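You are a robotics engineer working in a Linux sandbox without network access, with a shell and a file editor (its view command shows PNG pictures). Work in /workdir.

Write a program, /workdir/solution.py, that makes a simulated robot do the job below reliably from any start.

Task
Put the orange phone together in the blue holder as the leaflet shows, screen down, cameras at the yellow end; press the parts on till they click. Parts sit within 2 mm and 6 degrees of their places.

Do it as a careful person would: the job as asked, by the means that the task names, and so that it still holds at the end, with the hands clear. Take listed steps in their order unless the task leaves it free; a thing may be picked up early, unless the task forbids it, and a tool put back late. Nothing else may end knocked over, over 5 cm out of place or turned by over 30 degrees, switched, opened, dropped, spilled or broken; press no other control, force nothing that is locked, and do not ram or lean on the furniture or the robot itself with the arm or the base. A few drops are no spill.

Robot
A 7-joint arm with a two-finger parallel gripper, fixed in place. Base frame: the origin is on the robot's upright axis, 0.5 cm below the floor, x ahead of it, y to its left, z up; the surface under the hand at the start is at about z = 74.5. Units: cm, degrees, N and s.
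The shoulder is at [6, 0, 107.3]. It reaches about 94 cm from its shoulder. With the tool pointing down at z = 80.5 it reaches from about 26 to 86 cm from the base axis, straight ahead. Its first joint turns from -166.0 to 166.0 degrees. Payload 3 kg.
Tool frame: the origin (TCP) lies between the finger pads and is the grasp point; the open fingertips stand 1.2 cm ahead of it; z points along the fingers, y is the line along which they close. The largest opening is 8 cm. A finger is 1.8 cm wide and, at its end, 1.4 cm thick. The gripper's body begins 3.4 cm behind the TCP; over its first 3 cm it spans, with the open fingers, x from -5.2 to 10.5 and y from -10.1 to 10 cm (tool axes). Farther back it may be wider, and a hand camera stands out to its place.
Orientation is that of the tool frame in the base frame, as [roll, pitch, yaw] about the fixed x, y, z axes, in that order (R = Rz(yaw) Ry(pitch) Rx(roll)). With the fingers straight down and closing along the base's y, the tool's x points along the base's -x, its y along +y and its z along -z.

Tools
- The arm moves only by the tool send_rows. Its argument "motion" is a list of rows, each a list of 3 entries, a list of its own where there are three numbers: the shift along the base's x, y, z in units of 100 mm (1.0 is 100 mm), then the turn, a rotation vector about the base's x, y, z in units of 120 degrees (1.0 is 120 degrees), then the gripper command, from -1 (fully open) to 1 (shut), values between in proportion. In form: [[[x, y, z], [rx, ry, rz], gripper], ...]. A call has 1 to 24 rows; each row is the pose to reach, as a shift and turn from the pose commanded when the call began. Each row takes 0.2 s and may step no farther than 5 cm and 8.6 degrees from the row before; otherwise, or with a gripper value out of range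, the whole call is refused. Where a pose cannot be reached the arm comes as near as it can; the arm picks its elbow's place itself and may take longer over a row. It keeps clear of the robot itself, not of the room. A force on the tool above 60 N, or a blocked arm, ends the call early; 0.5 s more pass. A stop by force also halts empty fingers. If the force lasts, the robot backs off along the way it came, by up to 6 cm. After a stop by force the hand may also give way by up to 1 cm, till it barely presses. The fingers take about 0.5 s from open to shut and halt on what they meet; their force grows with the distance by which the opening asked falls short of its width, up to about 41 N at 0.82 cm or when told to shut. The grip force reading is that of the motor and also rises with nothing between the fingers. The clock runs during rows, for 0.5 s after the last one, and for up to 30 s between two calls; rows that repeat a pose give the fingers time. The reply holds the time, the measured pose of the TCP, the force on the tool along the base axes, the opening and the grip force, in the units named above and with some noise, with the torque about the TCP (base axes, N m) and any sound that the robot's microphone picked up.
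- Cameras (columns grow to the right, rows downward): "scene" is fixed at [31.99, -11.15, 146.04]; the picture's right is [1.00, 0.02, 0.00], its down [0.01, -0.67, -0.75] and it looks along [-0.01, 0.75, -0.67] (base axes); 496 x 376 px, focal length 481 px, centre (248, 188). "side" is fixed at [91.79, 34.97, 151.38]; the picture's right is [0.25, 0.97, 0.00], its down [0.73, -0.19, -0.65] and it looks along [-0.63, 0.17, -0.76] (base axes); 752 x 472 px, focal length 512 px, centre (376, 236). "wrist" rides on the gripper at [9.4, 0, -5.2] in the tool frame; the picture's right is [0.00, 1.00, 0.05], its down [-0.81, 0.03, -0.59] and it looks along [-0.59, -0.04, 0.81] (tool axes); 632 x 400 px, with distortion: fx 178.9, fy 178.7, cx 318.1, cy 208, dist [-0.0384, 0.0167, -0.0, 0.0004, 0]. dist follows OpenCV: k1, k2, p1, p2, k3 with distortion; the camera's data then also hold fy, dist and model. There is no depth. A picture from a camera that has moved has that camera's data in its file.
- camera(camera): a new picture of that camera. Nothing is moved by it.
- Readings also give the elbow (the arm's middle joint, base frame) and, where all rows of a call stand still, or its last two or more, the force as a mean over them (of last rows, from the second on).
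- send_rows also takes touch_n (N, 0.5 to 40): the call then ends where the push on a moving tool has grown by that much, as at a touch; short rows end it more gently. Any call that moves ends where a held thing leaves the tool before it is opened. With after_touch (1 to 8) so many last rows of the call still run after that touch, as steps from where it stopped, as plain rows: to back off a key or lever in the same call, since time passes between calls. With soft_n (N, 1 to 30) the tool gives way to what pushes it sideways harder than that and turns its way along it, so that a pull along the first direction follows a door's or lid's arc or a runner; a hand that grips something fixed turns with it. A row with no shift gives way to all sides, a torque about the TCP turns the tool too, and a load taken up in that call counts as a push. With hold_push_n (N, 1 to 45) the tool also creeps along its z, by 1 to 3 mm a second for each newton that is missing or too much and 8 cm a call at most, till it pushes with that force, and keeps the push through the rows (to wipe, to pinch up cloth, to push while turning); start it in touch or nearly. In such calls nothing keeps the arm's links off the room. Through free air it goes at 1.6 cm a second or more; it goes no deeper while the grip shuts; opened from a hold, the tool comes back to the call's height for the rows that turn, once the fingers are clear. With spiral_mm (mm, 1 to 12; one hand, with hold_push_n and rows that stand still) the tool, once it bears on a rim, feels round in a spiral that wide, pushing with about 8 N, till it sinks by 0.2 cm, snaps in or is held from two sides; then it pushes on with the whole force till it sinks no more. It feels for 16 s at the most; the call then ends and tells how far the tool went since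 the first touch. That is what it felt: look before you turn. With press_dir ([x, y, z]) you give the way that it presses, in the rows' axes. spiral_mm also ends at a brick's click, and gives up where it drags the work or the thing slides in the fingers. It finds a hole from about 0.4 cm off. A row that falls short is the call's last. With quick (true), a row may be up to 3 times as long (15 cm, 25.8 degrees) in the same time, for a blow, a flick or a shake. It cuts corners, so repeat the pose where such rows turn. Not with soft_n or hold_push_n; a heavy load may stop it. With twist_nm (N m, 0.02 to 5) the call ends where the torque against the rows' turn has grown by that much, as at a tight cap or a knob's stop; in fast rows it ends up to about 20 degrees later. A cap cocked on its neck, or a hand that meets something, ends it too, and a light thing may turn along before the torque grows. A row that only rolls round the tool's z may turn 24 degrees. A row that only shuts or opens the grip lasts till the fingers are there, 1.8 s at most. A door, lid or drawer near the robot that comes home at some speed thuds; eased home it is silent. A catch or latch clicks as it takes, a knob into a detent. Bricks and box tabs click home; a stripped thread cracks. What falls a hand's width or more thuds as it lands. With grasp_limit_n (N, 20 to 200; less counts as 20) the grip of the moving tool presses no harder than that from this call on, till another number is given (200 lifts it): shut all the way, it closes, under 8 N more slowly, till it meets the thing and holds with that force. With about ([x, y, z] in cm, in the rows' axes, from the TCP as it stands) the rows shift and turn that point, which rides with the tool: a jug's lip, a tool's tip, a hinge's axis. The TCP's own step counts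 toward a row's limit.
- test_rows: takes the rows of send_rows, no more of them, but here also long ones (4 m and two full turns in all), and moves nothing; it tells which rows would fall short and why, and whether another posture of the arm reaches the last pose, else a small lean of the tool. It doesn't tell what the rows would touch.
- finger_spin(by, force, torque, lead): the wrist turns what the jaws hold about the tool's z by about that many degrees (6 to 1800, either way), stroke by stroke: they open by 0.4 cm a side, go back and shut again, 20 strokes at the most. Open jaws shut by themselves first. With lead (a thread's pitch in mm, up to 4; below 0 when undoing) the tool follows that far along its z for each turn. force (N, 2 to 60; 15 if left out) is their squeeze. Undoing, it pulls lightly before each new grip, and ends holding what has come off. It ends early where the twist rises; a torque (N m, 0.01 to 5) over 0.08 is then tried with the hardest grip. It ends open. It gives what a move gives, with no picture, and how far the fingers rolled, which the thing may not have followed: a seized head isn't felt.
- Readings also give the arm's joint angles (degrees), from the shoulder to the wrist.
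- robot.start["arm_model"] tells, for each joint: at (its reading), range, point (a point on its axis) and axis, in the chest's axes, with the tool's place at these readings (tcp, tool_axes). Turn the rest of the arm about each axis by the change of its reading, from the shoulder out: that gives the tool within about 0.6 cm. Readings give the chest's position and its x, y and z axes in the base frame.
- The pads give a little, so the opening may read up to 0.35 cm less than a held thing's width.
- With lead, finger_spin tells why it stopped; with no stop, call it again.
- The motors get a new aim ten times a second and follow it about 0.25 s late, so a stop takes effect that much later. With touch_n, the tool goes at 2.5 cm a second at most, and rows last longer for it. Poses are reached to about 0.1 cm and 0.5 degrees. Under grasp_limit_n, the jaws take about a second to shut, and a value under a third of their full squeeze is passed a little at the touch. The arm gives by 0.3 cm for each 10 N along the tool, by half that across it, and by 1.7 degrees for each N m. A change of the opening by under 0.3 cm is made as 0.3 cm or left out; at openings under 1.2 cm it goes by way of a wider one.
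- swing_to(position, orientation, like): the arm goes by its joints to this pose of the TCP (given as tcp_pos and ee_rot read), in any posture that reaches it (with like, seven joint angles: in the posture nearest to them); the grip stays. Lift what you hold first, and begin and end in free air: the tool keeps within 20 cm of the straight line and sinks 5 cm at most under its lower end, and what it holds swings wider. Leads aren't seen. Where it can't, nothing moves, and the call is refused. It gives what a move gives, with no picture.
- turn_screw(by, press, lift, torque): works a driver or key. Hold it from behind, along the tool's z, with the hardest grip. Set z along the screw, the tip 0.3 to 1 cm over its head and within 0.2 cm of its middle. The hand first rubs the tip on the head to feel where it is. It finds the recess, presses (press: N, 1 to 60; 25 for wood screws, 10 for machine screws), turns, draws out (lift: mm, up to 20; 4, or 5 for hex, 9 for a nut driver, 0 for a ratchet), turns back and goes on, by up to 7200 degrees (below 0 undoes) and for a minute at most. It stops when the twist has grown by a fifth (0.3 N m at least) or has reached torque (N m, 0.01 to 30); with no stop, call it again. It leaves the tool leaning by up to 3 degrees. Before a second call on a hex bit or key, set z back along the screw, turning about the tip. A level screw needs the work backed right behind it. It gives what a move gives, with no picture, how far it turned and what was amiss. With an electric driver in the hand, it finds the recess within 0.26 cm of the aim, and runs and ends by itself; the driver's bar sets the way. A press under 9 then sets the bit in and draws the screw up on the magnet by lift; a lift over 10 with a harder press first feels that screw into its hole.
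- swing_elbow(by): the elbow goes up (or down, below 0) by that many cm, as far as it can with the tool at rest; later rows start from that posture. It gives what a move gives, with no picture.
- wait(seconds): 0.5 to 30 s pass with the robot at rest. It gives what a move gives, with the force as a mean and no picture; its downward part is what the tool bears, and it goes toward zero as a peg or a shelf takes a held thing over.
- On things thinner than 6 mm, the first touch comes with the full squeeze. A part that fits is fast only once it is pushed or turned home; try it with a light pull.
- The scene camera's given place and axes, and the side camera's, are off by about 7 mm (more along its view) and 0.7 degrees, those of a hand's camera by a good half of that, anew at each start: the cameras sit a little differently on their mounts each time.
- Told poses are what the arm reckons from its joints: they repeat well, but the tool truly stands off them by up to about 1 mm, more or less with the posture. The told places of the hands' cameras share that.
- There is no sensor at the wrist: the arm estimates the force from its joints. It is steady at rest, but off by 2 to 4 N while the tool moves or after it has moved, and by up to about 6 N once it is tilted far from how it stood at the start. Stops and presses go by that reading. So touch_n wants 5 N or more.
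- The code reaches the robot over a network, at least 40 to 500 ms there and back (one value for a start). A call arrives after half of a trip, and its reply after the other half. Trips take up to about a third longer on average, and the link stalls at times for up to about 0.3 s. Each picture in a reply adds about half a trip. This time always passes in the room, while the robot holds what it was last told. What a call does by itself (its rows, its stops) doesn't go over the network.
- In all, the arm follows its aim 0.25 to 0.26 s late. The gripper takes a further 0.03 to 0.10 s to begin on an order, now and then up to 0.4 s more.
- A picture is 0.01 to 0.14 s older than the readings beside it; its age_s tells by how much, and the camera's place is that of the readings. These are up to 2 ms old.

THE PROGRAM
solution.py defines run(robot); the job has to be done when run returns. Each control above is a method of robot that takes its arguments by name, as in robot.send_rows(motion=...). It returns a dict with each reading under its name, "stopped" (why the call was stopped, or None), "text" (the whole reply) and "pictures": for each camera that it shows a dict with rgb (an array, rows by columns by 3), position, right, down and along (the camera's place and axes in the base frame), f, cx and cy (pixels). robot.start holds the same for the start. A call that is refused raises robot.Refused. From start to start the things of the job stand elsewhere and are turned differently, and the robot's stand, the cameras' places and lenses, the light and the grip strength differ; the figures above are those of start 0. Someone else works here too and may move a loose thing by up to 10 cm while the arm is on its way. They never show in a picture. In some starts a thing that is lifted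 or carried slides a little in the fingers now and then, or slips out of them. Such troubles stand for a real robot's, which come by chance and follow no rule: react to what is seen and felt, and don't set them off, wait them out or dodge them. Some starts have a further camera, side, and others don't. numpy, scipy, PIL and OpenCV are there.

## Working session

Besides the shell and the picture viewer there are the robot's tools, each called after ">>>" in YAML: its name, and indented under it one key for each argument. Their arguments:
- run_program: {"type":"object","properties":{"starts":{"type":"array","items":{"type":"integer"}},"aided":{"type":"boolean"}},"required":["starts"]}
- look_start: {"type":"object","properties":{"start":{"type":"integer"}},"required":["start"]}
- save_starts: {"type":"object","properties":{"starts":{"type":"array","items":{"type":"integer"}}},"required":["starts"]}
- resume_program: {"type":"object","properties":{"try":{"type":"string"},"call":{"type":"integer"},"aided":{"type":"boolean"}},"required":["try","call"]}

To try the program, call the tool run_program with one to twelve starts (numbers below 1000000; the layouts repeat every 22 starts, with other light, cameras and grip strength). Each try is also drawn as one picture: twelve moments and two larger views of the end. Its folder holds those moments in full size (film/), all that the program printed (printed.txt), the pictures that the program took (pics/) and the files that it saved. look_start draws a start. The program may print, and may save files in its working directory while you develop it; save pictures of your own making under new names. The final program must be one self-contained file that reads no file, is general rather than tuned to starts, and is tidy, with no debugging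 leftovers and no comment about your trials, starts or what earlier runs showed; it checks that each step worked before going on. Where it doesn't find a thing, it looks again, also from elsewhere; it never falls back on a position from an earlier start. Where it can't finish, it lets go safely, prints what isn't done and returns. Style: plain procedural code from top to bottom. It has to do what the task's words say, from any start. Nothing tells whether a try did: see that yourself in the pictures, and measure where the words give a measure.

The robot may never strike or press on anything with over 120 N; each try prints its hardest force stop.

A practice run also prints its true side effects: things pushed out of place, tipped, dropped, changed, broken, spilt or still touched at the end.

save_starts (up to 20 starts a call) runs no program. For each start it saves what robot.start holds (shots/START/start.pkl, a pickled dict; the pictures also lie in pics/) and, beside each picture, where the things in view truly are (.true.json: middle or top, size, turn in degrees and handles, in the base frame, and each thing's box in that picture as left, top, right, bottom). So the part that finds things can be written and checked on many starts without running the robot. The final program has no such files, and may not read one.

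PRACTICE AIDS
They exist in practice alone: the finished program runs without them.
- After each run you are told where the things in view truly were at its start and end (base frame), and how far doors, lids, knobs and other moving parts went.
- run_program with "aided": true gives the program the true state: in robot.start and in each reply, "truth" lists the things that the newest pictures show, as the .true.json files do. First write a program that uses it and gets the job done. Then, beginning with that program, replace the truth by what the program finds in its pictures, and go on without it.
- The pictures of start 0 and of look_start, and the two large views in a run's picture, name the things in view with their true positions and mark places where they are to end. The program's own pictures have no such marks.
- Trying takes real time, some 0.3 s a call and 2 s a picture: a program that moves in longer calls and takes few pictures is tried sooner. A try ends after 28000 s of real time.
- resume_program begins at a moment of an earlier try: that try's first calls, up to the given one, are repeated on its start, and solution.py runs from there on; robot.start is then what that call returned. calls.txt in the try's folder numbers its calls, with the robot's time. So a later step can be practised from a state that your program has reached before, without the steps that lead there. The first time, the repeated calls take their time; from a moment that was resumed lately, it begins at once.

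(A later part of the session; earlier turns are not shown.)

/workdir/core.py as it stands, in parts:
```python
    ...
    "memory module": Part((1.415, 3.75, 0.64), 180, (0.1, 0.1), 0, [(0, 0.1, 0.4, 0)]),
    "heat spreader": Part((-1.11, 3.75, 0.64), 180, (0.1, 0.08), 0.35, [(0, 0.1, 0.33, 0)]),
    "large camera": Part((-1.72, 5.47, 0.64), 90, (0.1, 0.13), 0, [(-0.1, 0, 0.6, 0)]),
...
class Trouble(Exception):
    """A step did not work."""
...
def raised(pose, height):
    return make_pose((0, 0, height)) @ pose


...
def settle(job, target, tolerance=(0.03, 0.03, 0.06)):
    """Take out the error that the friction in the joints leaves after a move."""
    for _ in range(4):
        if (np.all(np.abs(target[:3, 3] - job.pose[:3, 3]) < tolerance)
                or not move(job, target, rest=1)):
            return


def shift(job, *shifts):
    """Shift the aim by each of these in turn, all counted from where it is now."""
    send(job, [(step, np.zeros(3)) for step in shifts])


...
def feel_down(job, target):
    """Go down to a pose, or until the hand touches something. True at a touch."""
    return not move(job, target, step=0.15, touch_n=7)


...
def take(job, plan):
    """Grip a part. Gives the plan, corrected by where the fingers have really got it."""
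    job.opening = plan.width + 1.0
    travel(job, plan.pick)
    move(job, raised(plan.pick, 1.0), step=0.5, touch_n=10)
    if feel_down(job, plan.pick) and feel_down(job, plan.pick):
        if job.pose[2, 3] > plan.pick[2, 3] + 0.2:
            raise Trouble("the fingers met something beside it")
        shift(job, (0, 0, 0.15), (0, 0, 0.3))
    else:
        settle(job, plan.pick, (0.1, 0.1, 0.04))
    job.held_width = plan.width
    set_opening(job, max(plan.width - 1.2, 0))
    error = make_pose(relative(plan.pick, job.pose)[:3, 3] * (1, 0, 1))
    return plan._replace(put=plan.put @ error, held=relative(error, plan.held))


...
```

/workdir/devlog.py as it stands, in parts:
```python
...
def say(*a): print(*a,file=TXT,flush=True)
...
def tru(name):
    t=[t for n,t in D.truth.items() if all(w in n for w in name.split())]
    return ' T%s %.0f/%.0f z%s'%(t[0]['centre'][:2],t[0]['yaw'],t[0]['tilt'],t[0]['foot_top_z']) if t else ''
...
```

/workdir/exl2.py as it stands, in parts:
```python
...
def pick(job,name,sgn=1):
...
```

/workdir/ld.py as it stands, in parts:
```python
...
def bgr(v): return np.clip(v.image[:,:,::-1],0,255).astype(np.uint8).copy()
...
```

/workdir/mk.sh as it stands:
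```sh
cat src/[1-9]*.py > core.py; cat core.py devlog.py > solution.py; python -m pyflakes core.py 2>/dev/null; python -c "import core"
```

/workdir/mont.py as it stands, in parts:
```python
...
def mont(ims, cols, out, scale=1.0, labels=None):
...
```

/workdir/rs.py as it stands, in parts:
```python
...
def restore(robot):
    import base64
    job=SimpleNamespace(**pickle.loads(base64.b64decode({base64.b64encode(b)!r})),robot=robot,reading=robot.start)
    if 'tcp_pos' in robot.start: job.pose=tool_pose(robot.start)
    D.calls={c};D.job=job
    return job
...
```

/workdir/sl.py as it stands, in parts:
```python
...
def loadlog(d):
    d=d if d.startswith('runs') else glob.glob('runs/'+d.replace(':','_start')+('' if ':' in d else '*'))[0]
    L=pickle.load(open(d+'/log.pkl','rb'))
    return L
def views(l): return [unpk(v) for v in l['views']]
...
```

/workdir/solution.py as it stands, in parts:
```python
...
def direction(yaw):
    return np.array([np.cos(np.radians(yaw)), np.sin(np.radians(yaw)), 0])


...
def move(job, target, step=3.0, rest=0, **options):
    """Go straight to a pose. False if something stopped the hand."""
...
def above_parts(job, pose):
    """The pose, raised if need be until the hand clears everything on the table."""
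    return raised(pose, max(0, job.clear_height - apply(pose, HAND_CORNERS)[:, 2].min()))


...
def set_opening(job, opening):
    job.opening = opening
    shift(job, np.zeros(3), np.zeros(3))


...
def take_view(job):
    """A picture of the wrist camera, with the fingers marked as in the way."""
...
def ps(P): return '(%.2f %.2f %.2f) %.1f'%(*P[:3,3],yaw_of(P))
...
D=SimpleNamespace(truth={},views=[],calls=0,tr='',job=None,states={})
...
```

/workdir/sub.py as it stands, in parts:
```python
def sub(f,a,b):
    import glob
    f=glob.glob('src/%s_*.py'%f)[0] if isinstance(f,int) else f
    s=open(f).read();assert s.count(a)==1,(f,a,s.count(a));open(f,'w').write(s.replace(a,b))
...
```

```bash
cd /workdir && cat sub.py sm.py sl.py rs.py ld.py && python - <<'E'
from sub import *
sub(7,'''    if feel_down(job, plan.pick) and feel_down(job, plan.pick):
        if job.pose[2, 3] > plan.pick[2, 3] + 0.2:
            raise Trouble("the fingers met something beside it")
        shift(job, (0, 0, 0.15), (0, 0, 0.3))
    else:
        settle(job, plan.pick, (0.1, 0.1, 0.04))
''','''    short = 0
    if feel_down(job, plan.pick) and feel_down(job, plan.pick):
        short = max(job.pose[2, 3] - plan.pick[2, 3], 0)
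        if short > 0.2:
            raise Trouble("the fingers met something beside it")
        shift(job, (0, 0, 0.15), (0, 0, 0.3))
    settle(job, raised(plan.pick, short), (0.1, 0.1, 0.04))
''')
sub(2,'(0.1, 0.08), 0.35,','(0.1, 0.03), 0.4,')
E
cat >> devlog.py <<'E'
@hook
def h_find(old,job,name):
    try: return old(job,name)
    except Trouble as t:
        if 'not found' in str(t): say('  LOST',name,tru(name));raise job.robot.Refused('lost')
        raise
E
sh mk.sh
```

```text
def sub(f,a,b):
    import glob
    f=glob.glob('src/%s_*.py'%f)[0] if isinstance(f,int) else f
    s=open(f).read();assert s.count(a)==1,(f,a,s.count(a));open(f,'w').write(s.replace(a,b))
def fun(f,name,text):
    import glob,re
    f=glob.glob('src/%s_*.py'%f)[0];s=open(f).read()
    i=s.index('def %s('%name);m=re.search(r'\n\n\n(?=\S)',s[i:]);j=i+m.start() if m else len(s)-1
    open(f,'w').write(s[:i]+text.strip('\n')+s[j:] if text else s[:i]+s[j+3:])
import sys,glob,re
for d in sorted(glob.glob('runs/%s_*'%sys.argv[1]),key=lambda d:int(d.split('start')[1])):
    t=open(d+'/log.txt').read();p=open(d+'/printed.txt').read().strip().replace('; trying again','').split('\n')
    o=[]
    for l in p:
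        if o and o[-1][0]==l: o[-1][1]+=1
        else: o.append([l,1])
    print(d[9:],'L%d'%(int(d.split('start')[1])%22),len(re.findall('^==',t,re.M)),re.findall(r's=([\d.]+)',t),' | '.join(l[:110]+(' x%d'%n if n>1 else '') for l,n in o)[:700])
import sys,glob,re
from ld import *
def unpk(v):
    if v.image.ndim<3:
        v.image=cv2.imdecode(v.image,1).astype(np.float32);v.clear=np.unpackbits(v.clear).reshape(v.image.shape[:2]).astype(np.float32)
    return v
def loadlog(d):
    d=d if d.startswith('runs') else glob.glob('runs/'+d.replace(':','_start')+('' if ':' in d else '*'))[0]
    L=pickle.load(open(d+'/log.pkl','rb'))
    return L
def views(l): return [unpk(v) for v in l['views']]
def crop(v,P,n,s,size=400,draw=True,R=None,drawing=None,DP=None):
    r=R or max(radius_of(n)*1.15,1.8)
    c=project(v,apply(P,(0,0,face_height(n))));d=(P[:3,3]-v.pose[:3,3])@v.pose[:3,2];h=r/d*v.focal[0]*1.15;k=size/2/h
    M=np.array([[k,0,size/2-k*c[0]],[0,k,size/2-k*c[1]]])
    im=cv2.warpAffine(np.uint8(255*(bgr(v)/255.)**.75),M,(size,size),flags=cv2.INTER_CUBIC)
    if draw:
        pts,nr,walls,_=edge_model(drawing or DRAWINGS[n]);Q=P if DP is None else DP
        f=((v.pose[:3,3]-apply(Q,pts*s))*(nr@Q[:3,:3].T)).sum(1)>0;pts=pts-np.outer(walls*f,(0,0,1))
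        for p in project(v,apply(Q,pts*s))@M[:,:2].T+M[:,2]: cv2.circle(im,(int(p[0]*16),int(p[1]*16)),8,(255,0,255),-1,cv2.LINE_AA,4)
    return im
if __name__=='__main__':
    ims=[];lab=[];items=[]
    for a in sys.argv[1:]:
        if re.match(r'0\d\d(:\d+)?$',a): L=loadlog(a);continue
        I=[int(x) for x in a.split(',')] if a[0].isdigit() else [i for i,l in enumerate(L) if re.search(a,l['tag'])]
        items+=[(i,L[i],k,v) for i in I for k,v in enumerate(views(L[i]))]
    n=len(items);cols=2 if n<=4 else 3 if n<=6 else 4 if n<=12 else 6 if n<=24 else 8
    for i,l,k,v in items:
        P=l['poses'][k] if 'poses' in l else l['pose'];ph=l['tag'][0]=='p'
        ims.append(crop(v,P,l['name'],l['scale'],1260//cols,R=3.5 if ph else None,drawing=phone_drawing(l['mounted']) if ph else None,DP=l['phone'] if ph else None));lab.append(f"{i} {l['tag']}")
    mont(ims,cols,'v/a.png',1,lab)
# usage: rs.py rundir partname  -> prints a prelude restoring job state
import sys,pickle,base64,glob
d=glob.glob('runs/'+sys.argv[1].replace(':','_start')+('' if ':' in sys.argv[1] else '*'))[0]
c,b=pickle.load(open(d+'/states.pkl','rb'))[int(sys.argv[2]) if sys.argv[2].isdigit() else sys.argv[2]]
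print(f'''
def restore(robot):
    import base64
    job=SimpleNamespace(**pickle.loads(base64.b64decode({base64.b64encode(b)!r})),robot=robot,reading=robot.start)
    if 'tcp_pos' in robot.start: job.pose=tool_pose(robot.start)
    D.calls={c};D.job=job
    return job
''');print(d,'call',c,file=sys.stderr)
import pickle,numpy as np,cv2
from core import *
from mont import mont
from tr import truth
def load(s):
    D=pickle.load(open(f'runs/008_start{s}/views.pkl','rb'))
    for k in ('over','leaf','cal','sur'):
        for v in D[k]: v.image=v.image.astype(np.float32);v.clear=v.clear.astype(np.float32)
    return D
def bgr(v): return np.clip(v.image[:,:,::-1],0,255).astype(np.uint8).copy()
def ortho(v,P,w,h,res,z=0):
    a=(np.arange(int(w/res))+.5)*res-w/2;b=-((np.arange(int(h/res))+.5)*res-h/2)
    G=np.stack(list(np.meshgrid(a,b))+[np.full((len(b),len(a)),z)],-1)
    return np.clip(sample(v.image,project(v,apply(P,G)),cv2.INTER_CUBIC)[:,:,::-1],0,255).astype(np.uint8).copy()
TN={'screen frame':'screen frame','charge board':'blue charge board','main board':'green main board','flex strip':'orange flex strip','earpiece':'black earpiece','memory module':'silver memory module','heat spreader':'copper heat spreader','small camera':'small gold camera','large camera':'large black camera','loudspeaker':'white loudspeaker','vibration motor':'round vibration motor','battery':'yellow-edged battery','charging coil':'charging coil','back shell':'orange back shell','fingerprint reader':'round fingerprint reader','lens cover':'lens cover'}
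S8=(2,6,10,12,15,19,20,21)
```

>>> run_program:
  starts: [6,9,10,15,8,11,0,12,13,20]
  aided: true

```text
start 6: the program ran to its end; ended at 1250 s after 778 calls; force stops 0; side effects: none; picture: runs/023_start6/film.png
truly, at the start (base frame, cm): screen frame middle [30.4, 73.6, 76.5], turned -31.0 degrees; orange flex strip middle [51.1, 50.1, 76.5], turned -33.0 degrees; green main board middle [47.7, 57.6, 76.3], turned -51.0 degrees; blue charge board middle [43.0, 49.6, 76.4], turned -65.0 degrees; black earpiece middle [59.1, 51.5, 76.4], turned -22.0 degrees; silver memory module middle [63.7, 48.5, 76.3], turned -33.0 degrees; copper heat spreader middle [69.1, 45.4, 76.3], turned -41.0 degrees; large black camera middle [62.5, 36.4, 76.4], turned 157.0 degrees; small gold camera middle [60.8, 43.9, 76.4], turned -33.0 degrees; round vibration motor middle [65.4, 40.6, 76.3], turned -52.0 degrees; white loudspeaker middle [52.9, 42.5, 76.4], turned -33.0 degrees; yellow-edged battery middle [21.2, 81.8, 76.4], turned 138.0 degrees; charging coil middle [16.6, 73.3, 76.3], turned -6.0 degrees; orange back shell middle [9.5, 81.5, 76.4], turned -44.0 degrees; lens cover middle [57.4, 39.4, 76.3], turned 145.0 degrees; round fingerprint reader middle [55.8, 47.0, 76.3], turned -51.0 degrees
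truly, at the end (base frame, cm): screen frame middle [43.2, 70.7, 77.1], turned -40.0 degrees; orange flex strip middle [42.4, 69.8, 77.4], turned -40.0 degrees; green main board middle [45.9, 74.0, 77.2], turned -40.0 degrees; blue charge board middle [39.7, 66.5, 77.3], turned -40.0 degrees; silver memory module middle [46.7, 72.7, 77.5], turned -40.0 degrees; copper heat spreader middle [44.7, 74.3, 77.5], turned -40.0 degrees; large black camera middle [45.4, 76.0, 77.6], turned 141.0 degrees; white loudspeaker middle [40.7, 65.3, 77.6], turned -40.0 degrees; yellow-edged battery middle [42.4, 69.8, 77.4], turned -40.0 degrees; charging coil middle [42.4, 69.8, 77.6], turned -40.0 degrees; orange back shell middle [43.2, 70.7, 77.5], turned -40.0 degrees; lens cover middle [45.9, 75.5, 78.2], turned 141.0 degrees; round fingerprint reader middle [44.8, 72.6, 78.2], turned -43.0 degrees; leaflet middle [50.0, 92.5, 87.8], turned -47.0 degrees; housing parts rest middle [18.8, 77.3, 75.7], turned -24.0 degrees; module rest middle [55.4, 47.3, 75.3], turned -33.0 degrees
earpiece: the phone does not look as it should; trying again

start 9: the program ran to its end; ended at 921 s after 429 calls; force stops 0; side effects: none; picture: runs/023_start9/film.png
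truly, at the start (base frame, cm): screen frame middle [15.0, 69.7, 75.6], turned 138.0 degrees; orange flex strip middle [43.8, 57.9, 75.4], turned -40.0 degrees; green main board middle [42.1, 65.3, 75.2], turned 144.0 degrees; blue charge board middle [36.6, 59.1, 75.3], turned 144.0 degrees; black earpiece middle [51.3, 58.7, 75.3], turned -40.0 degrees; silver memory module middle [44.5, 50.6, 75.2], turned 131.0 degrees; copper heat spreader middle [59.6, 51.8, 75.2], turned -40.0 degrees; large black camera middle [47.8, 54.6, 75.4], turned -40.0 degrees; small gold camera middle [52.0, 51.1, 75.4], turned -40.0 degrees; round vibration motor middle [56.1, 47.4, 75.3], turned -11.0 degrees; white loudspeaker middle [55.4, 54.8, 75.3], turned 145.0 degrees; yellow-edged battery middle [9.7, 78.3, 75.5], turned -33.0 degrees; charging coil middle [3.7, 70.7, 75.4], turned 146.0 degrees; orange back shell middle [-1.8, 82.1, 75.5], turned -24.0 degrees; lens cover middle [48.7, 46.7, 75.3], turned 122.0 degrees; round fingerprint reader middle [52.6, 43.2, 75.2], turned 146.0 degrees
truly, at the end (base frame, cm): screen frame middle [30.5, 70.7, 76.2], turned -38.0 degrees; orange flex strip middle [43.8, 57.9, 75.4], turned -40.0 degrees; green main board middle [16.6, 52.8, 73.7], turned -38.0 degrees; blue charge board middle [27.0, 66.2, 76.5], turned -38.0 degrees; black earpiece middle [51.3, 58.7, 75.3], turned -40.0 degrees; silver memory module middle [44.5, 50.6, 75.2], turned 131.0 degrees; copper heat spreader middle [59.6, 51.8, 75.2], turned -40.0 degrees; large black camera middle [47.8, 54.6, 75.4], turned -40.0 degrees; small gold camera middle [52.0, 51.1, 75.4], turned -40.0 degrees; round vibration motor middle [56.1, 47.4, 75.3], turned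 -11.0 degrees; white loudspeaker middle [55.4, 54.8, 75.3], turned 145.0 degrees; yellow-edged battery middle [9.7, 78.3, 75.5], turned -33.0 degrees; charging coil middle [3.7, 70.7, 75.4], turned 146.0 degrees; orange back shell middle [-1.8, 82.1, 75.5], turned -24.0 degrees; lens cover middle [48.7, 46.7, 75.3], turned 122.0 degrees; round fingerprint reader middle [52.6, 43.2, 75.2], turned 146.0 degrees
Not done: the main board could not be put in. Missing: main board, flex strip, earpiece, memory module, heat spreader, large camera, small camera, loudspeaker, vibration motor, battery, charging coil, back shell, fingerprint reader, lens cover

start 10: the program ran to its end; ended at 1084 s after 751 calls; force stops 0; side effects: none; picture: runs/023_start10/film.png
truly, at the start (base frame, cm): screen frame middle [41.6, 62.6, 75.5], turned -89.0 degrees; orange flex strip middle [66.4, 33.6, 75.4], turned -29.0 degrees; green main board middle [63.2, 40.7, 75.2], turned -54.0 degrees; blue charge board middle [58.3, 33.1, 75.3], turned 178.0 degrees; black earpiece middle [73.9, 36.3, 75.3], turned -3.0 degrees; silver memory module middle [78.8, 33.4, 75.2], turned -29.0 degrees; copper heat spreader middle [83.8, 31.1, 75.2], turned 140.0 degrees; large black camera middle [71.1, 31.0, 75.3], turned -29.0 degrees; small gold camera middle [76.0, 28.3, 75.3], turned -29.0 degrees; round vibration motor middle [80.6, 25.9, 75.3], turned -31.0 degrees; white loudspeaker middle [68.3, 25.3, 75.3], turned -16.0 degrees; yellow-edged battery middle [42.0, 73.3, 75.4], turned -101.0 degrees; charging coil middle [33.4, 70.2, 75.3], turned -45.0 degrees; orange back shell middle [34.9, 80.6, 75.5], turned -75.0 degrees; lens cover middle [72.8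, 23.3, 75.2], turned 147.0 degrees; round fingerprint reader middle [77.9, 20.4, 75.2], turned 136.0 degrees
truly, at the end (base frame, cm): screen frame middle [53.3, 51.3, 76.1], turned -54.0 degrees; orange flex strip middle [52.4, 50.7, 76.5], turned -54.0 degrees; green main board middle [56.7, 53.8, 76.3], turned -54.0 degrees; blue charge board middle [48.9, 48.2, 76.4], turned -54.0 degrees; copper heat spreader middle [55.7, 54.4, 76.5], turned -54.0 degrees; white loudspeaker middle [49.6, 46.7, 76.6], turned -55.0 degrees; yellow-edged battery middle [52.4, 50.7, 76.5], turned -54.0 degrees; charging coil middle [52.4, 50.7, 76.7], turned -54.0 degrees; orange back shell middle [53.3, 51.3, 76.6], turned -54.0 degrees; lens cover middle [57.1, 55.3, 77.3], turned 125.0 degrees; round fingerprint reader middle [55.3, 52.8, 77.3], turned 160.0 degrees; leaflet middle [72.9, 72.1, 87.2], turned -58.0 degrees; housing parts rest middle [37.6, 71.7, 74.7], turned -74.0 degrees; module rest middle [70.7, 31.2, 74.3], turned -29.0 degrees
memory module: it is not in the fingers; trying again

start 15: the program ran to its end; ended at 1129 s after 660 calls; force stops 0; side effects: none; picture: runs/023_start15/film.png
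truly, at the start (base frame, cm): screen frame middle [25.8, 69.5, 75.2], turned -29.0 degrees; orange flex strip middle [48.9, 47.9, 75.1], turned -33.0 degrees; green main board middle [46.8, 55.0, 74.9], turned 120.0 degrees; blue charge board middle [41.0, 46.9, 75.0], turned -23.0 degrees; black earpiece middle [56.3, 50.1, 75.0], turned -6.0 degrees; silver memory module middle [61.5, 47.1, 74.9], turned 171.0 degrees; copper heat spreader middle [65.9, 44.0, 74.9], turned 120.0 degrees; large black camera middle [53.3, 45.1, 75.0], turned -33.0 degrees; small gold camera middle [57.8, 42.1, 75.0], turned -33.0 degrees; round vibration motor middle [62.3, 39.2, 74.9], turned -33.0 degrees; white loudspeaker middle [50.1, 40.1, 75.0], turned -33.0 degrees; yellow-edged battery middle [22.2, 80.0, 75.1], turned -44.0 degrees; charging coil middle [17.1, 71.6, 75.0], turned -9.0 degrees; orange back shell middle [11.9, 81.8, 75.2], turned 148.0 degrees; lens cover middle [54.6, 37.5, 74.9], turned 136.0 degrees; round fingerprint reader middle [59.1, 34.3, 74.9], turned -33.0 degrees
truly, at the end (base frame, cm): screen frame middle [42.3, 69.1, 75.8], turned -46.0 degrees; orange flex strip middle [41.5, 68.3, 76.2], turned -46.0 degrees; green main board middle [45.5, 72.2, 76.0], turned -46.0 degrees; blue charge board middle [38.4, 65.3, 76.1], turned -46.0 degrees; black earpiece middle [47.6, 71.8, 76.3], turned -45.0 degrees; silver memory module middle [46.1, 70.8, 76.3], turned 134.0 degrees; copper heat spreader middle [44.3, 72.6, 76.2], turned 134.0 degrees; large black camera middle [45.2, 74.3, 76.4], turned -46.0 degrees; small gold camera middle [46.3, 73.1, 76.4], turned -46.0 degrees; white loudspeaker middle [39.3, 64.0, 76.3], turned -45.0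 degrees; yellow-edged battery middle [23.6, 73.2, 74.1], turned -43.0 degrees; charging coil middle [20.9, 75.2, 74.8], turned -91.0 degrees; orange back shell middle [11.9, 81.8, 75.2], turned 148.0 degrees; lens cover middle [54.6, 37.5, 74.9], turned 136.0 degrees; round fingerprint reader middle [59.1, 34.3, 74.9], turned -33.0 degrees; module rest middle [52.9, 45.3, 73.9], turned -33.0 degrees
main board: the fingers met something beside it; trying again
main board: the fingers met something beside it; trying again
battery: it is not in the fingers; trying again
Not done: lost. Missing: battery, charging coil, back shell, fingerprint reader, lens cover

start 8: the program ran to its end; ended at 511 s after 274 calls; force stops 0; side effects: none; picture: runs/023_start8/film.png
truly, at the start (base frame, cm): screen frame middle [23.1, 64.9, 76.6], turned 101.0 degrees; orange flex strip middle [53.1, 43.4, 76.7], turned -59.0 degrees; green main board middle [53.9, 51.0, 76.5], turned -47.0 degrees; blue charge board middle [45.9, 46.2, 76.6], turned 109.0 degrees; black earpiece middle [60.5, 41.9, 76.6], turned -59.0 degrees; silver memory module middle [63.3, 37.6, 76.5], turned -56.0 degrees; copper heat spreader middle [66.3, 32.9, 76.5], turned -77.0 degrees; large black camera middle [55.7, 39.0, 76.6], turned -59.0 degrees; small gold camera middle [56.6, 27.0, 76.6], turned 110.0 degrees; round vibration motor middle [61.1, 30.2, 76.6], turned 121.0 degrees; white loudspeaker middle [51.0, 36.1, 76.6], turned -59.0 degrees; yellow-edged battery middle [25.8, 74.1, 76.5], turned 87.0 degrees; charging coil middle [17.4, 71.2, 76.4], turned -83.0 degrees; orange back shell middle [18.0, 81.8, 76.5], turned 93.0 degrees; lens cover middle [54.1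, 31.4, 76.6], turned -31.0 degrees; round fingerprint reader middle [58.5, 34.3, 76.6], turned 110.0 degrees
truly, at the end (base frame, cm): screen frame middle [40.7, 59.7, 77.4], turned -48.0 degrees; orange flex strip middle [53.1, 43.4, 76.7], turned -59.0 degrees; green main board middle [42.6, 61.6, 78.0], turned -48.0 degrees; blue charge board middle [37.0, 56.3, 77.4], turned -47.0 degrees; black earpiece middle [60.5, 41.9, 76.6], turned -59.0 degrees; silver memory module middle [63.3, 37.6, 76.5], turned -56.0 degrees; copper heat spreader middle [66.3, 32.9, 76.5], turned -77.0 degrees; large black camera middle [55.7, 39.0, 76.6], turned -59.0 degrees; small gold camera middle [56.6, 27.0, 76.6], turned 110.0 degrees; round vibration motor middle [61.1, 30.2, 76.6], turned 121.0 degrees; white loudspeaker middle [51.0, 36.1, 76.6], turned -59.0 degrees; yellow-edged battery middle [25.8, 74.1, 76.5], turned 87.0 degrees; charging coil middle [17.4, 71.2, 76.4], turned -83.0 degrees; orange back shell middle [18.0, 81.8, 76.5], turned 93.0 degrees; lens cover middle [54.1, 31.4, 76.6], turned -31.0 degrees; round fingerprint reader middle [58.5, 34.3, 76.6], turned 110.0 degrees
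main board: it did not click; trying again
main board: the phone does not look as it should; trying again
main board: it does not lie in its seat; trying again
main board: it does not lie in its seat; trying again
main board: the phone does not look as it should; trying again
main board: the phone does not look as it should; trying again
main board: the phone does not look as it should; trying again
main board: the phone does not look as it should; trying again
main board: the phone does not look as it should; trying again
main board: the phone does not look as it should; trying again
main board: the phone does not look as it should; trying again
main board: the phone does not look as it should; trying again
Not done: the main board could not be put in. Missing: main board, flex strip, earpiece, memory module, heat spreader, large camera, small camera, loudspeaker, vibration motor, battery, charging coil, back shell, fingerprint reader, lens cover

start 11: the program ran to its end; ended at 960 s after 424 calls; force stops 0; side effects: none; picture: runs/023_start11/film.png
truly, at the start (base frame, cm): screen frame middle [76.1, 10.5, 75.8], turned -63.0 degrees; orange flex strip middle [40.2, 66.8, 75.7], turned -106.0 degrees; green main board middle [42.2, 73.8, 75.5], turned -85.0 degrees; blue charge board middle [32.8, 70.5, 75.6], turned -62.0 degrees; black earpiece middle [45.9, 62.8, 75.6], turned 76.0 degrees; silver memory module middle [47.5, 57.6, 75.5], turned -68.0 degrees; copper heat spreader middle [49.5, 52.3, 75.5], turned 115.0 degrees; large black camera middle [37.4, 49.3, 75.7], turned 126.0 degrees; small gold camera middle [40.0, 60.8, 75.7], turned 104.0 degrees; round vibration motor middle [43.6, 50.8, 75.6], turned -101.0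 degrees; white loudspeaker middle [34.7, 59.4, 75.6], turned -75.0 degrees; yellow-edged battery middle [76.0, 22.2, 75.6], turned 146.0 degrees; charging coil middle [66.4, 17.2, 75.6], turned 89.0 degrees; orange back shell middle [67.0, 30.6, 75.7], turned 119.0 degrees; lens cover middle [36.4, 53.9, 75.6], turned 111.0 degrees; round fingerprint reader middle [42.0, 55.9, 75.5], turned 93.0 degrees
truly, at the end (base frame, cm): screen frame middle [56.7, 39.0, 76.4], turned -60.0 degrees; orange flex strip middle [40.2, 66.8, 75.7], turned -106.0 degrees; green main board middle [46.9, 22.9, 73.8], turned -59.0 degrees; blue charge board middle [51.7, 36.1, 76.7], turned -60.0 degrees; black earpiece middle [45.9, 62.8, 75.6], turned 76.0 degrees; silver memory module middle [47.5, 57.6, 75.5], turned -68.0 degrees; copper heat spreader middle [49.5, 52.3, 75.5], turned 115.0 degrees; large black camera middle [37.4, 49.3, 75.7], turned 126.0 degrees; small gold camera middle [40.0, 60.8, 75.7], turned 104.0 degrees; round vibration motor middle [43.6, 50.8, 75.6], turned -101.0 degrees; white loudspeaker middle [34.7, 59.4, 75.6], turned -75.0 degrees; yellow-edged battery middle [76.0, 22.2, 75.6], turned 146.0 degrees; charging coil middle [66.4, 17.2, 75.6], turned 89.0 degrees; orange back shell middle [67.0, 30.6, 75.7], turned 119.0 degrees; lens cover middle [36.4, 53.9, 75.6], turned 111.0 degrees; round fingerprint reader middle [42.0, 55.9, 75.5], turned 93.0 degrees
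screen frame: it is not in the fingers; trying again
main board: the fingers met something beside it; trying again
main board: the fingers met something beside it; trying again
main board: the fingers met something beside it; trying again
main board: the fingers met something beside it; trying again
main board: the fingers met something beside it; trying again
Not done: the main board could not be put in. Missing: main board, flex strip, earpiece, memory module, heat spreader, large camera, small camera, loudspeaker, vibration motor, battery, charging coil, back shell, fingerprint reader, lens cover

start 0: the program ran to its end; ended at 970 s after 454 calls; force stops 0; side effects: none; picture: runs/023_start0/film.png
truly, at the start (base frame, cm): screen frame middle [27.0, 75.8, 76.6], turned 157.0 degrees; orange flex strip middle [51.2, 50.2, 76.4], turned -69.0 degrees; green main board middle [53.8, 58.1, 76.2], turned 125.0 degrees; blue charge board middle [44.7, 54.4, 76.4], turned 123.0 degrees; black earpiece middle [58.2, 47.9, 76.3], turned -71.0 degrees; silver memory module middle [48.0, 43.3, 76.2], turned 104.0 degrees; copper heat spreader middle [62.0, 37.6, 76.2], turned 129.0 degrees; large black camera middle [55.1, 40.1, 76.4], turned -81.0 degrees; small gold camera middle [52.8, 45.0, 76.4], turned 104.0 degrees; round vibration motor middle [56.9, 35.3, 76.3], turned -69.0 degrees; white loudspeaker middle [60.6, 42.1, 76.3], turned -63.0 degrees; yellow-edged battery middle [16.3, 82.6, 76.5], turned 158.0 degrees; charging coil middle [13.9, 73.4, 76.4], turned -13.0 degrees; orange back shell middle [5.0, 79.5, 76.6], turned 176.0 degrees; lens cover middle [49.6, 37.8, 76.3], turned 98.0 degrees; round fingerprint reader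 middle [51.5, 33.2, 76.3], turned -69.0 degrees
truly, at the end (base frame, cm): screen frame middle [36.1, 66.1, 77.3], turned -37.0 degrees; orange flex strip middle [51.2, 50.2, 76.4], turned -69.0 degrees; green main board middle [31.1, 49.0, 74.7], turned -37.0 degrees; blue charge board middle [32.7, 61.5, 77.5], turned -37.0 degrees; black earpiece middle [58.2, 47.9, 76.3], turned -71.0 degrees; silver memory module middle [48.0, 43.3, 76.2], turned 104.0 degrees; copper heat spreader middle [62.0, 37.6, 76.2], turned 129.0 degrees; large black camera middle [55.1, 40.1, 76.4], turned -81.0 degrees; small gold camera middle [52.8, 45.0, 76.4], turned 104.0 degrees; round vibration motor middle [56.9, 35.3, 76.3], turned -69.0 degrees; white loudspeaker middle [60.6, 42.1, 76.3], turned -63.0 degrees; yellow-edged battery middle [16.3, 82.6, 76.5], turned 158.0 degrees; charging coil middle [13.9, 73.4, 76.4], turned -13.0 degrees; orange back shell middle [5.0, 79.5, 76.6], turned 176.0 degrees; lens cover middle [49.6, 37.8, 76.3], turned 98.0 degrees; round fingerprint reader middle [51.5, 33.2, 76.3], turned -69.0 degrees
main board: the fingers met something beside it; trying again
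Not done: the main board could not be put in. Missing: main board, flex strip, earpiece, memory module, heat spreader, large camera, small camera, loudspeaker, vibration motor, battery, charging coil, back shell, fingerprint reader, lens cover

start 12: the program ran to its end; ended at 1008 s after 744 calls; force stops 0; side effects: none; picture: runs/023_start12/film.png
truly, at the start (base frame, cm): screen frame middle [15.9, 76.8, 75.4], turned 157.0 degrees; orange flex strip middle [50.1, 55.4, 75.4], turned -75.0 degrees; green main board middle [53.5, 63.2, 75.2], turned 114.0 degrees; blue charge board middle [43.9, 60.2, 75.3], turned -62.0 degrees; black earpiece middle [57.0, 52.0, 75.3], turned -98.0 degrees; silver memory module middle [58.4, 45.9, 75.2], turned -75.0 degrees; copper heat spreader middle [60.2, 40.1, 75.2], turned -90.0 degrees; large black camera middle [51.5, 50.0, 75.3], turned -75.0 degrees; small gold camera middle [52.8, 44.3, 75.3], turned 104.0 degrees; round vibration motor middle [54.5, 38.9, 75.3], turned -75.0 degrees; white loudspeaker middle [46.2, 48.8, 75.3], turned 95.0 degrees; yellow-edged battery middle [6.3, 84.0, 75.3], turned -177.0 degrees; charging coil middle [5.1, 75.4, 75.2], turned 158.0 degrees; orange back shell middle [-3.7, 79.3, 75.3], turned -178.0 degrees; lens cover middle [47.4, 42.7, 75.2], turned 122.0 degrees; round fingerprint reader middle [49.0, 37.3, 75.2], turned 96.0 degrees
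truly, at the end (base frame, cm): screen frame middle [30.9, 67.4, 76.0], turned -33.0 degrees; orange flex strip middle [30.2, 66.5, 76.3], turned -33.0 degrees; green main board middle [33.2, 70.9, 76.1], turned -33.0 degrees; blue charge board middle [28.0, 63.0, 76.2], turned -33.0 degrees; silver memory module middle [34.0, 69.7, 76.4], turned -33.0 degrees; copper heat spreader middle [32.0, 71.1, 76.4], turned -33.0 degrees; large black camera middle [32.4, 72.8, 76.5], turned -35.0 degrees; white loudspeaker middle [29.1, 62.0, 76.5], turned 148.0 degrees; yellow-edged battery middle [30.3, 66.5, 76.3], turned -34.0 degrees; charging coil middle [30.3, 66.5, 76.5], turned 146.0 degrees; orange back shell middle [30.9, 67.4, 76.4], turned -33.0 degrees; lens cover middle [33.0, 72.4, 77.1], turned 148.0 degrees; round fingerprint reader middle [32.2, 69.5, 77.1], turned 114.0 degrees; leaflet middle [40.9, 93.4, 87.2], turned -32.0 degrees; housing parts rest middle [5.5, 79.6, 74.6], turned -5.0 degrees; module rest middle [51.4, 50.5, 74.2], turned -75.0 degrees
main board: the fingers met something beside it; trying again

start 13: the program ran to its end; ended at 311 s after 217 calls; force stops 0; side effects: none; picture: runs/023_start13/film.png
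truly, at the start (base frame, cm): screen frame middle [31.8, 69.0, 75.7], turned 11.0 degrees; orange flex strip middle [52.7, 46.4, 75.6], turned -28.0 degrees; green main board middle [50.1, 53.6, 75.4], turned 155.0 degrees; blue charge board middle [45.2, 45.6, 75.5], turned -27.0 degrees; black earpiece middle [59.7, 48.8, 75.5], turned -28.0 degrees; silver memory module middle [64.4, 46.3, 75.4], turned -28.0 degrees; copper heat spreader middle [68.6, 43.7, 75.4], turned 142.0 degrees; large black camera middle [57.2, 44.0, 75.6], turned -28.0 degrees; small gold camera middle [63.9, 34.6, 75.6], turned -38.0 degrees; round vibration motor middle [61.7, 41.4, 75.5], turned -31.0 degrees; white loudspeaker middle [55.2, 39.4, 75.5], turned 146.0 degrees; yellow-edged battery middle [23.4, 78.4, 75.6], turned -25.0 degrees; charging coil middle [19.8, 69.4, 75.5], turned -40.0 degrees; orange back shell middle [11.4, 76.1, 75.6], turned -13.0 degrees; lens cover middle [59.1, 36.8, 75.5], turned -44.0 degrees; round fingerprint reader middle [66.4, 39.2, 75.5], turned 126.0 degrees
truly, at the end (base frame, cm): screen frame middle [43.0, 63.5, 76.6], turned -50.0 degrees; orange flex strip middle [52.7, 46.4, 75.6], turned -28.0 degrees; green main board middle [46.3, 66.3, 77.0], turned -50.0 degrees; blue charge board middle [38.8, 60.0, 76.6], turned -50.0 degrees; black earpiece middle [59.7, 48.8, 75.5], turned -28.0 degrees; silver memory module middle [64.4, 46.3, 75.4], turned -28.0 degrees; copper heat spreader middle [68.6, 43.7, 75.4], turned 142.0 degrees; large black camera middle [57.2, 44.0, 75.6], turned -28.0 degrees; small gold camera middle [63.9, 34.6, 75.6], turned -38.0 degrees; round vibration motor middle [61.7, 41.4, 75.5], turned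 -31.0 degrees; white loudspeaker middle [55.2, 39.4, 75.5], turned 146.0 degrees; yellow-edged battery middle [23.4, 78.4, 75.6], turned -25.0 degrees; charging coil middle [19.8, 69.4, 75.5], turned -40.0 degrees; orange back shell middle [11.4, 76.1, 75.6], turned -13.0 degrees; lens cover middle [59.1, 36.8, 75.5], turned -44.0 degrees; round fingerprint reader middle [66.4, 39.2, 75.5], turned 126.0 degrees
main board: it does not lie in its seat; trying again
main board: the phone does not look as it should; trying again
main board: the phone does not look as it should; trying again
main board: the phone does not look as it should; trying again
main board: the phone does not look as it should; trying again
main board: the phone does not look as it should; trying again
main board: the phone does not look as it should; trying again
main board: the phone does not look as it should; trying again
main board: the phone does not look as it should; trying again
main board: the phone does not look as it should; trying again
main board: the phone does not look as it should; trying again
main board: the phone does not look as it should; trying again
Not done: the main board could not be put in. Missing: main board, flex strip, earpiece, memory module, heat spreader, large camera, small camera, loudspeaker, vibration motor, battery, charging coil, back shell, fingerprint reader, lens cover

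start 20: the program ran to its end; ended at 886 s after 694 calls; force stops 1, the hardest at 60 N; side effects: none; picture: runs/023_start20/film.png
truly, at the start (base frame, cm): screen frame middle [14.2, 68.2, 76.0], turned 143.0 degrees; orange flex strip middle [38.1, 47.5, 75.8], turned -27.0 degrees; green main board middle [34.0, 55.2, 75.7], turned 5.0 degrees; blue charge board middle [29.8, 46.6, 75.8], turned 165.0 degrees; black earpiece middle [46.2, 49.9, 75.7], turned 158.0 degrees; silver memory module middle [51.8, 47.1, 75.7], turned 172.0 degrees; copper heat spreader middle [57.2, 44.3, 75.6], turned 144.0 degrees; large black camera middle [48.9, 41.7, 75.8], turned -34.0 degrees; small gold camera middle [43.6, 45.1, 75.8], turned 151.0 degrees; round vibration motor middle [54.4, 39.2, 75.7], turned -27.0 degrees; white loudspeaker middle [40.3, 39.2, 75.7], turned 176.0 degrees; yellow-edged battery middle [6.9, 79.2, 75.9], turned -35.0 degrees; charging coil middle [0.5, 70.8, 75.8], turned 154.0 degrees; orange back shell middle [-6.3, 80.1, 76.0], turned -52.0 degrees; lens cover middle [46.7, 36.5, 75.7], turned 173.0 degrees; round fingerprint reader middle [51.7, 33.9, 75.7], turned -32.0 degrees
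truly, at the end (base frame, cm): screen frame middle [26.1, 66.8, 76.7], turned -36.0 degrees; orange flex strip middle [25.4, 65.9, 77.0], turned -36.0 degrees; green main board middle [28.8, 70.5, 76.8], turned -36.0 degrees; blue charge board middle [22.7, 62.2, 77.0], turned -36.0 degrees; silver memory module middle [29.7, 69.2, 77.1], turned 144.0 degrees; copper heat spreader middle [27.5, 70.8, 77.1], turned 143.0 degrees; white loudspeaker middle [23.9, 61.0, 77.2], turned 144.0 degrees; yellow-edged battery middle [25.4, 65.9, 77.0], turned -36.0 degrees; charging coil middle [25.4, 65.9, 77.2], turned 144.0 degrees; orange back shell middle [26.1, 66.8, 77.1], turned -36.0 degrees; lens cover middle [28.6, 72.2, 77.9], turned 144.0 degrees; round fingerprint reader middle [27.6, 69.0, 77.9], turned -6.0 degrees; leaflet middle [43.5, 82.5, 86.7], turned -57.0 degrees; housing parts rest middle [4.0, 75.0, 75.2], turned -35.0 degrees; module rest middle [42.9, 45.0, 74.7], turned -27.0 degrees
```

```bash
cd /workdir && python sm.py 023
```

```text
start0 L0 3 ['1.0668', '1.0603'] main board: the fingers met something beside it | Not done: the main board could not be put in. Missing: main board, flex strip, earpiece, memory module, heat s
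start6 L6 16 ['1.0117', '1.0153'] earpiece: the phone does not look as it should
start8 L8 3 ['0.9512', '0.9366'] main board: it did not click | main board: the phone does not look as it should | main board: it does not lie in its seat x2 | main board: the phone does not look as it should x8 | Not done: the main board could not be put in. Missing: main board, flex strip, earpiece, memory module, heat s
start9 L9 3 ['1.0690', '1.0706'] Not done: the main board could not be put in. Missing: main board, flex strip, earpiece, memory module, heat s
start10 L10 16 ['0.9986', '1.0068'] memory module: it is not in the fingers
start11 L11 3 ['1.0859', '1.0724'] screen frame: it is not in the fingers | main board: the fingers met something beside it x5 | Not done: the main board could not be put in. Missing: main board, flex strip, earpiece, memory module, heat s
start12 L12 16 ['0.9963', '0.9821'] main board: the fingers met something beside it
start13 L13 3 ['1.0300', '1.0254'] main board: it does not lie in its seat | main board: the phone does not look as it should x11 | Not done: the main board could not be put in. Missing: main board, flex strip, earpiece, memory module, heat s
start15 L15 12 ['1.0349', '1.0324'] main board: the fingers met something beside it x2 | battery: it is not in the fingers | Not done: lost. Missing: battery, charging coil, back shell, fingerprint reader, lens cover
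start20 L20 16 ['1.0676', '1.0711'] 
```

```bash
cd /workdir && sec(){ awk "/^== $2/{p=1} /^== /&&!/^== $2/{p=0} p" runs/$1/log.txt | cut -c1-170 | head -${3:-40}; }; echo 'sec(){ awk "/^== $2/{p=1} /^== /&&!/^== $2/{p=0} p" runs/${1/:/_start}/log.txt | cut -c1-170 | head -${3:-40}; }' > f.sh; . ./f.sh; sec 023:9 main 22; sec 023:11 main 24; sec 023:8 main 24; sec 023:13 main 12
```

```text
== main board call 150 t 261.0
  phone 28 0.0 0.0 -0.11
  loc 29 0.82 (42.13 65.36 74.99) 144.1 tilt 0.6   T[42.1, 65.3] 144/0 z[75.0, 75.4]
  take 165 off -0.1 -0.3 -0.3 open 4.61/4.71 lean 0 wrist -97
  letgo 170 -0.6 -0.4 -3.3 [-1.3, -1.0, 1.3]
  phone 30 0.0 -0.1 0.12
  loc 31 0.75 (25.01 53.89 73.43) -37.8 tilt 0.8   T[25.0, 53.8] -38/0 z[73.5, 73.9]
  take 191 off 1.6 0.7 0.4 open 5.66/5.78 lean 33 wrist -18
  letgo 195 0.3 0.7 -4.0 [-1.8, -1.5, 4.9]
  phone 32 0.1 0.1 -0.01
  loc 33 0.78 (16.77 52.85 73.47) -38.0 tilt 0.4   T[16.7, 52.8] -38/0 z[73.5, 73.9]
  take 212 off -0.0 0.4 0.0 open 5.66/5.78 lean 33 wrist -26
  letgo 216 -0.6 0.4 -3.5 [-2.9, -0.8, 6.3]
  phone 34 -0.1 -0.1 -0.12
  loc 35 0.77 (25.56 49.70 73.40) -37.9 tilt 0.5   T[25.5, 49.7] -38/0 z[73.5, 73.9]
  take 237 off 0.5 0.2 0.4 open 5.66/5.78 lean 33 wrist -16
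  letgo 241 -0.1 0.3 -4.3 [-1.8, -1.4, 6.4]
  phone 36 -0.1 -0.1 0.04
  loc 37 0.77 (16.62 52.81 73.45) -37.9 tilt 0.4   T[16.6, 52.7] -38/0 z[73.5, 73.9]
  take 258 off 0.0 -0.1 0.3 open 5.66/5.78 lean 33 wrist -26
  letgo 262 -0.4 -0.4 -3.8 [-1.8, -0.1, 0.9]
  phone 38 0.0 0.1 -0.00
== main board call 171 t 273.7
  phone 32 -0.2 -0.2 -0.45
  loc 33 0.81 (42.17 73.83 75.36) -85.5 tilt 0.3   T[42.2, 73.8] -85/0 z[75.3, 75.7]
  take 186 off -0.2 -0.1 0.1 open 4.60/4.72 lean 6 wrist 31
  letgo 190 0.6 1.1 -4.1 [0.1, -1.9, 3.9]
  phone 34 0.2 0.2 0.06
  loc 35 0.79 (41.49 26.54 73.48) -59.2 tilt 0.5   T[41.4, 26.4] -59/0 z[73.6, 74.0]
  take 211 off 1.7 0.6 1.8 open 5.68/5.79 lean 33 wrist -6
  letgo 215 0.0 0.6 -5.6 [-1.1, -0.8, 0.9]
  phone 36 -0.0 -0.1 -0.02
  loc 37 0.79 (39.41 35.87 73.47) -59.7 tilt 0.3   T[39.3, 35.8] -60/0 z[73.6, 74.0]
  take 236 off 1.4 0.1 1.8 open 5.68/5.79 lean 33 wrist -17
  letgo 240 -0.7 0.3 -5.9 [-1.7, -1.9, 4.3]
  phone 38 -0.0 -0.1 0.04
  loc 39 0.71 (46.98 23.11 73.33) -59.6 tilt 0.5   T[46.8, 22.9] -60/0 z[73.6, 74.0]
  take 256 off 0.5 0.3 3.4 open 6.77/5.79 lean 33 wrist 1
  letgo 256 118.2 3.6 -4.0 [-1.6, -1.3, 3.1]
  ** 258 main board: the fingers met something beside it; trying again
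  phone 40 0.1 -0.1 -0.01
  loc 41 0.76 (47.00 22.93 73.45) -59.6 tilt 0.2   T[46.8, 22.9] -60/0 z[73.6, 74.0]
  take 277 off 1.3 1.0 1.9 open 5.68/5.79 lean 33 wrist 1
  letgo 281 -0.2 -0.3 -5.9 [-0.1, -1.3, 1.4]
  phone 42 -0.1 0.2 -0.02
  loc 43 0.76 (40.77 33.38 73.33) -59.4 tilt 0.5   T[40.7, 33.1] -59/0 z[73.6, 74.0]
== main board call 151 t 319.0
  phone 29 0.0 -0.3 -0.16
  loc 30 0.78 (53.94 51.03 76.34) -47.0 tilt 0.7   T[53.9, 51.0] -47/0 z[76.4, 76.7]
  take 164 off 0.3 0.8 0.3 open 4.98/5.06 lean 0 wrist -4
  hand 31  | 0.59 y0.9 r-0.0 | 0.62 y1.1 r0.1 (42.25 61.06 79.46) -47.9  T[42.2, 61.0] -48/0 z[79.5, 79.9]
  letgo 171 -0.5 0.0 0.2 [-2.4, 0.8, 4.0]
  touch 176 -1.3 lean 0
  push 185  14/-2:-1.7 20/-4:-2.3 27/-0:-2.5 35/-1:-2.5 43/-1:-2.5 44/-2:-2.5 48/-2:-2.6 50/0:-2.6 3/-3:-2.0 | xy 0.3 0.7
  ** 186 main board: it did not click; trying again
  phone 32 0.0 0.0 0.00
  ** 191 main board: the phone does not look as it should; trying again
  phone 33 -0.3 0.6 0.09
  loc 34 0.73 (42.97 61.72 77.59) -47.5 tilt 0.5 miss 0.2 8.8 4.1 -0.1  T[42.9, 61.7] -48/2 z[77.5, 78.0]
  take 206 off 0.7 -0.3 -0.1 open 4.98/5.06 lean 0 wrist -17
  hand 35  | 0.69 y0.0 r1.6 | 0.56 y0.5 r1.1 (42.27 61.16 79.59) -47.4  T[42.2, 61.1] -47/2 z[79.5, 80.0]
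  wiggle (0.15,) 0.1
  wiggle (0.25,) -0.1
  wiggle (0.4,) -0.2
  letgo 214 -0.5 0.9 6.2 [-3.4, 0.9, 7.2]
  touch 221 7.2 lean 0
  ** 222 main board: it does not lie in its seat; trying again
  phone 36 -0.2 -0.0 0.02
  loc 37 0.61 (42.43 61.41 77.78) -48.4 tilt 5.7 miss -0.9 2.8 6.0 -0.9  T[42.4, 61.4] -48/8 z[77.5, 78.4]
  nudge 230
== main board call 145 t 236.2
  phone 29 0.1 -0.8 -0.30
  loc 30 0.74 (50.04 53.64 75.22) 155.2 tilt 0.9   T[50.1, 53.6] 155/0 z[75.2, 75.6]
  take 159 off 0.5 -0.2 0.3 open 5.46/5.54 lean 0 wrist 194
  hand 31  | 0.63 y1.0 r-0.9 | 0.70 y1.5 r-0.4 (45.56 65.64 78.66) -50.0  T[45.6, 65.5] -50/1 z[78.6, 79.1]
  letgo 166 -0.4 0.2 -0.2 [-2.0, -1.3, 3.6]
  touch 171 -3.1 lean 0
  ** 172 main board: it does not lie in its seat; trying again
  phone 32 0.0 -0.0 0.00
  ** 176 main board: the phone does not look as it should; trying again
  phone 33 0.0 -0.0 0.00
  ** 180 main board: the phone does not look as it should; trying again
```

```bash
cd /workdir && sed -n 163,180p runs/023_start13/calls.txt | cut -c1-220; cat mont.py; python - <<'E'
from sl import *
L=loadlog('023:13');ims=[bgr(v) for i in (29,32) for v in views(L[i])]
mont(ims,2,'v/a.png',1,['29','29','32','32'])
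E
```

```text
163 263.0 s camera
164 264.3 s send_rows
165 265.6 s send_rows
166 266.8 s send_rows
167 268.2 s send_rows
168 269.6 s send_rows
169 270.5 s send_rows
170 271.7 s send_rows
171 274.1 s send_rows
172 275.5 s send_rows
173 276.7 s send_rows
174 276.8 s camera
175 278.2 s send_rows
176 278.3 s camera
177 279.7 s send_rows
178 279.8 s camera
179 281.4 s send_rows
180 281.5 s camera
import cv2, numpy as np, sys
def mont(ims, cols, out, scale=1.0, labels=None):
    ims=[cv2.imread(i) if isinstance(i,str) else i for i in ims]
    h=max(i.shape[0] for i in ims); w=max(i.shape[1] for i in ims)
    rows=(len(ims)+cols-1)//cols
    M=np.zeros((rows*h,cols*w,3),np.uint8)
    for k,i in enumerate(ims):
        if i.ndim==2: i=cv2.cvtColor(i,cv2.COLOR_GRAY2BGR)
        r,c=divmod(k,cols); M[r*h:r*h+i.shape[0],c*w:c*w+i.shape[1]]=i
    if scale!=1: M=cv2.resize(M,None,fx=scale,fy=scale,interpolation=cv2.INTER_CUBIC if scale>1 else cv2.INTER_AREA)
    if labels:
        for k,l in enumerate(labels):
            r,c=divmod(k,cols); cv2.putText(M,str(l),(int(c*w*scale)+3,int(r*h*scale)+14),0,0.45,(0,255,255),1)
    cv2.imwrite(out,M)
```

View /workdir/v/a.png

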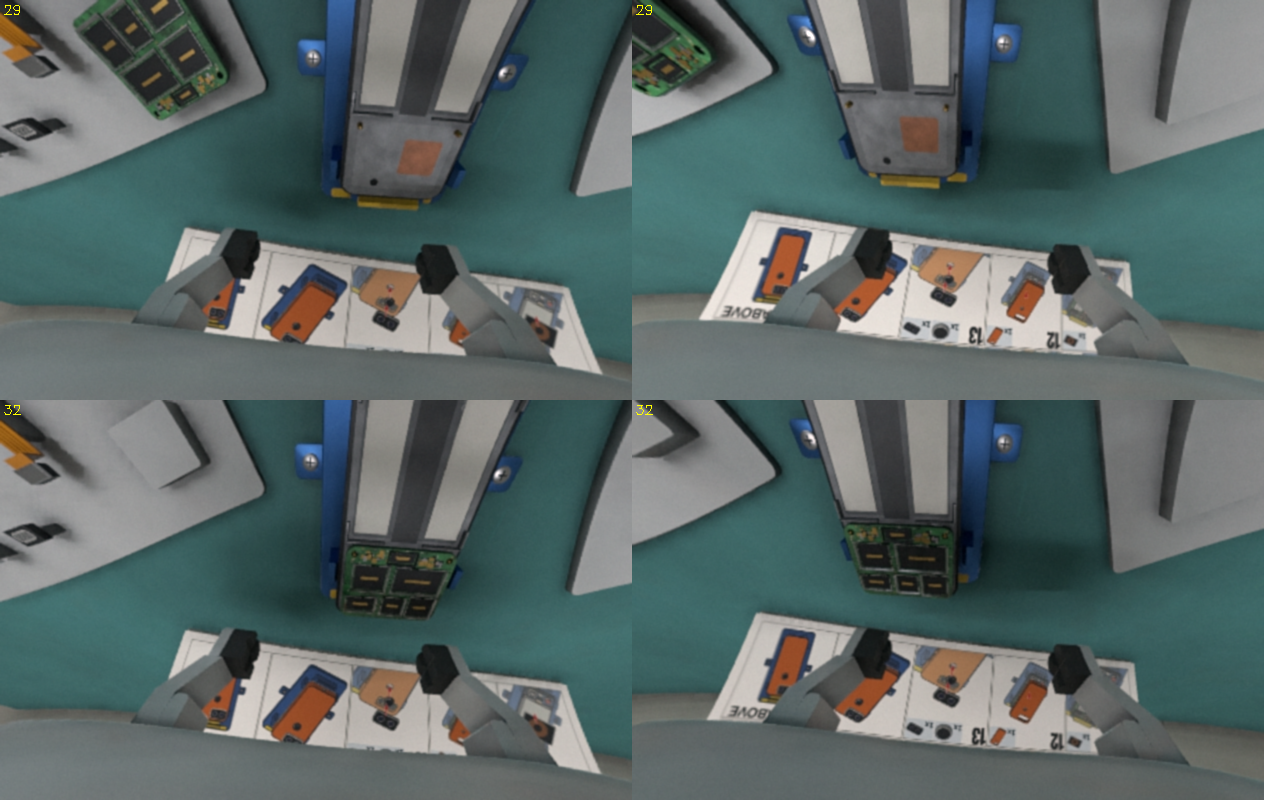

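```bash
cd /workdir && sh mk.sh && python rs.py 023:13 'main board' >> solution.py && cat >> solution.py <<'E'
def resume(robot):
    job=restore(robot);job.opening=4.34;D.calls=166
    def st(tag):
        take_view(job);say(tag,ps(job.pose),job.reading['opening'],job.reading['grasp_force'],job.reading['contact_force'],tru('main board'),tru('screen frame'))
    say(robot.start['text'][:600]);st('start')
    set_opening(job, job.reading["opening"] + 0.55);say(job.reading['text'][:500]);st('opened')
    move(job, above_parts(job, raised(job.pose, 1)), step=0.7);st('up')
    job.opening=0;shift(job,direction(40),direction(40));st('shut')
E
```

```text
runs/023_start13 call 145
```

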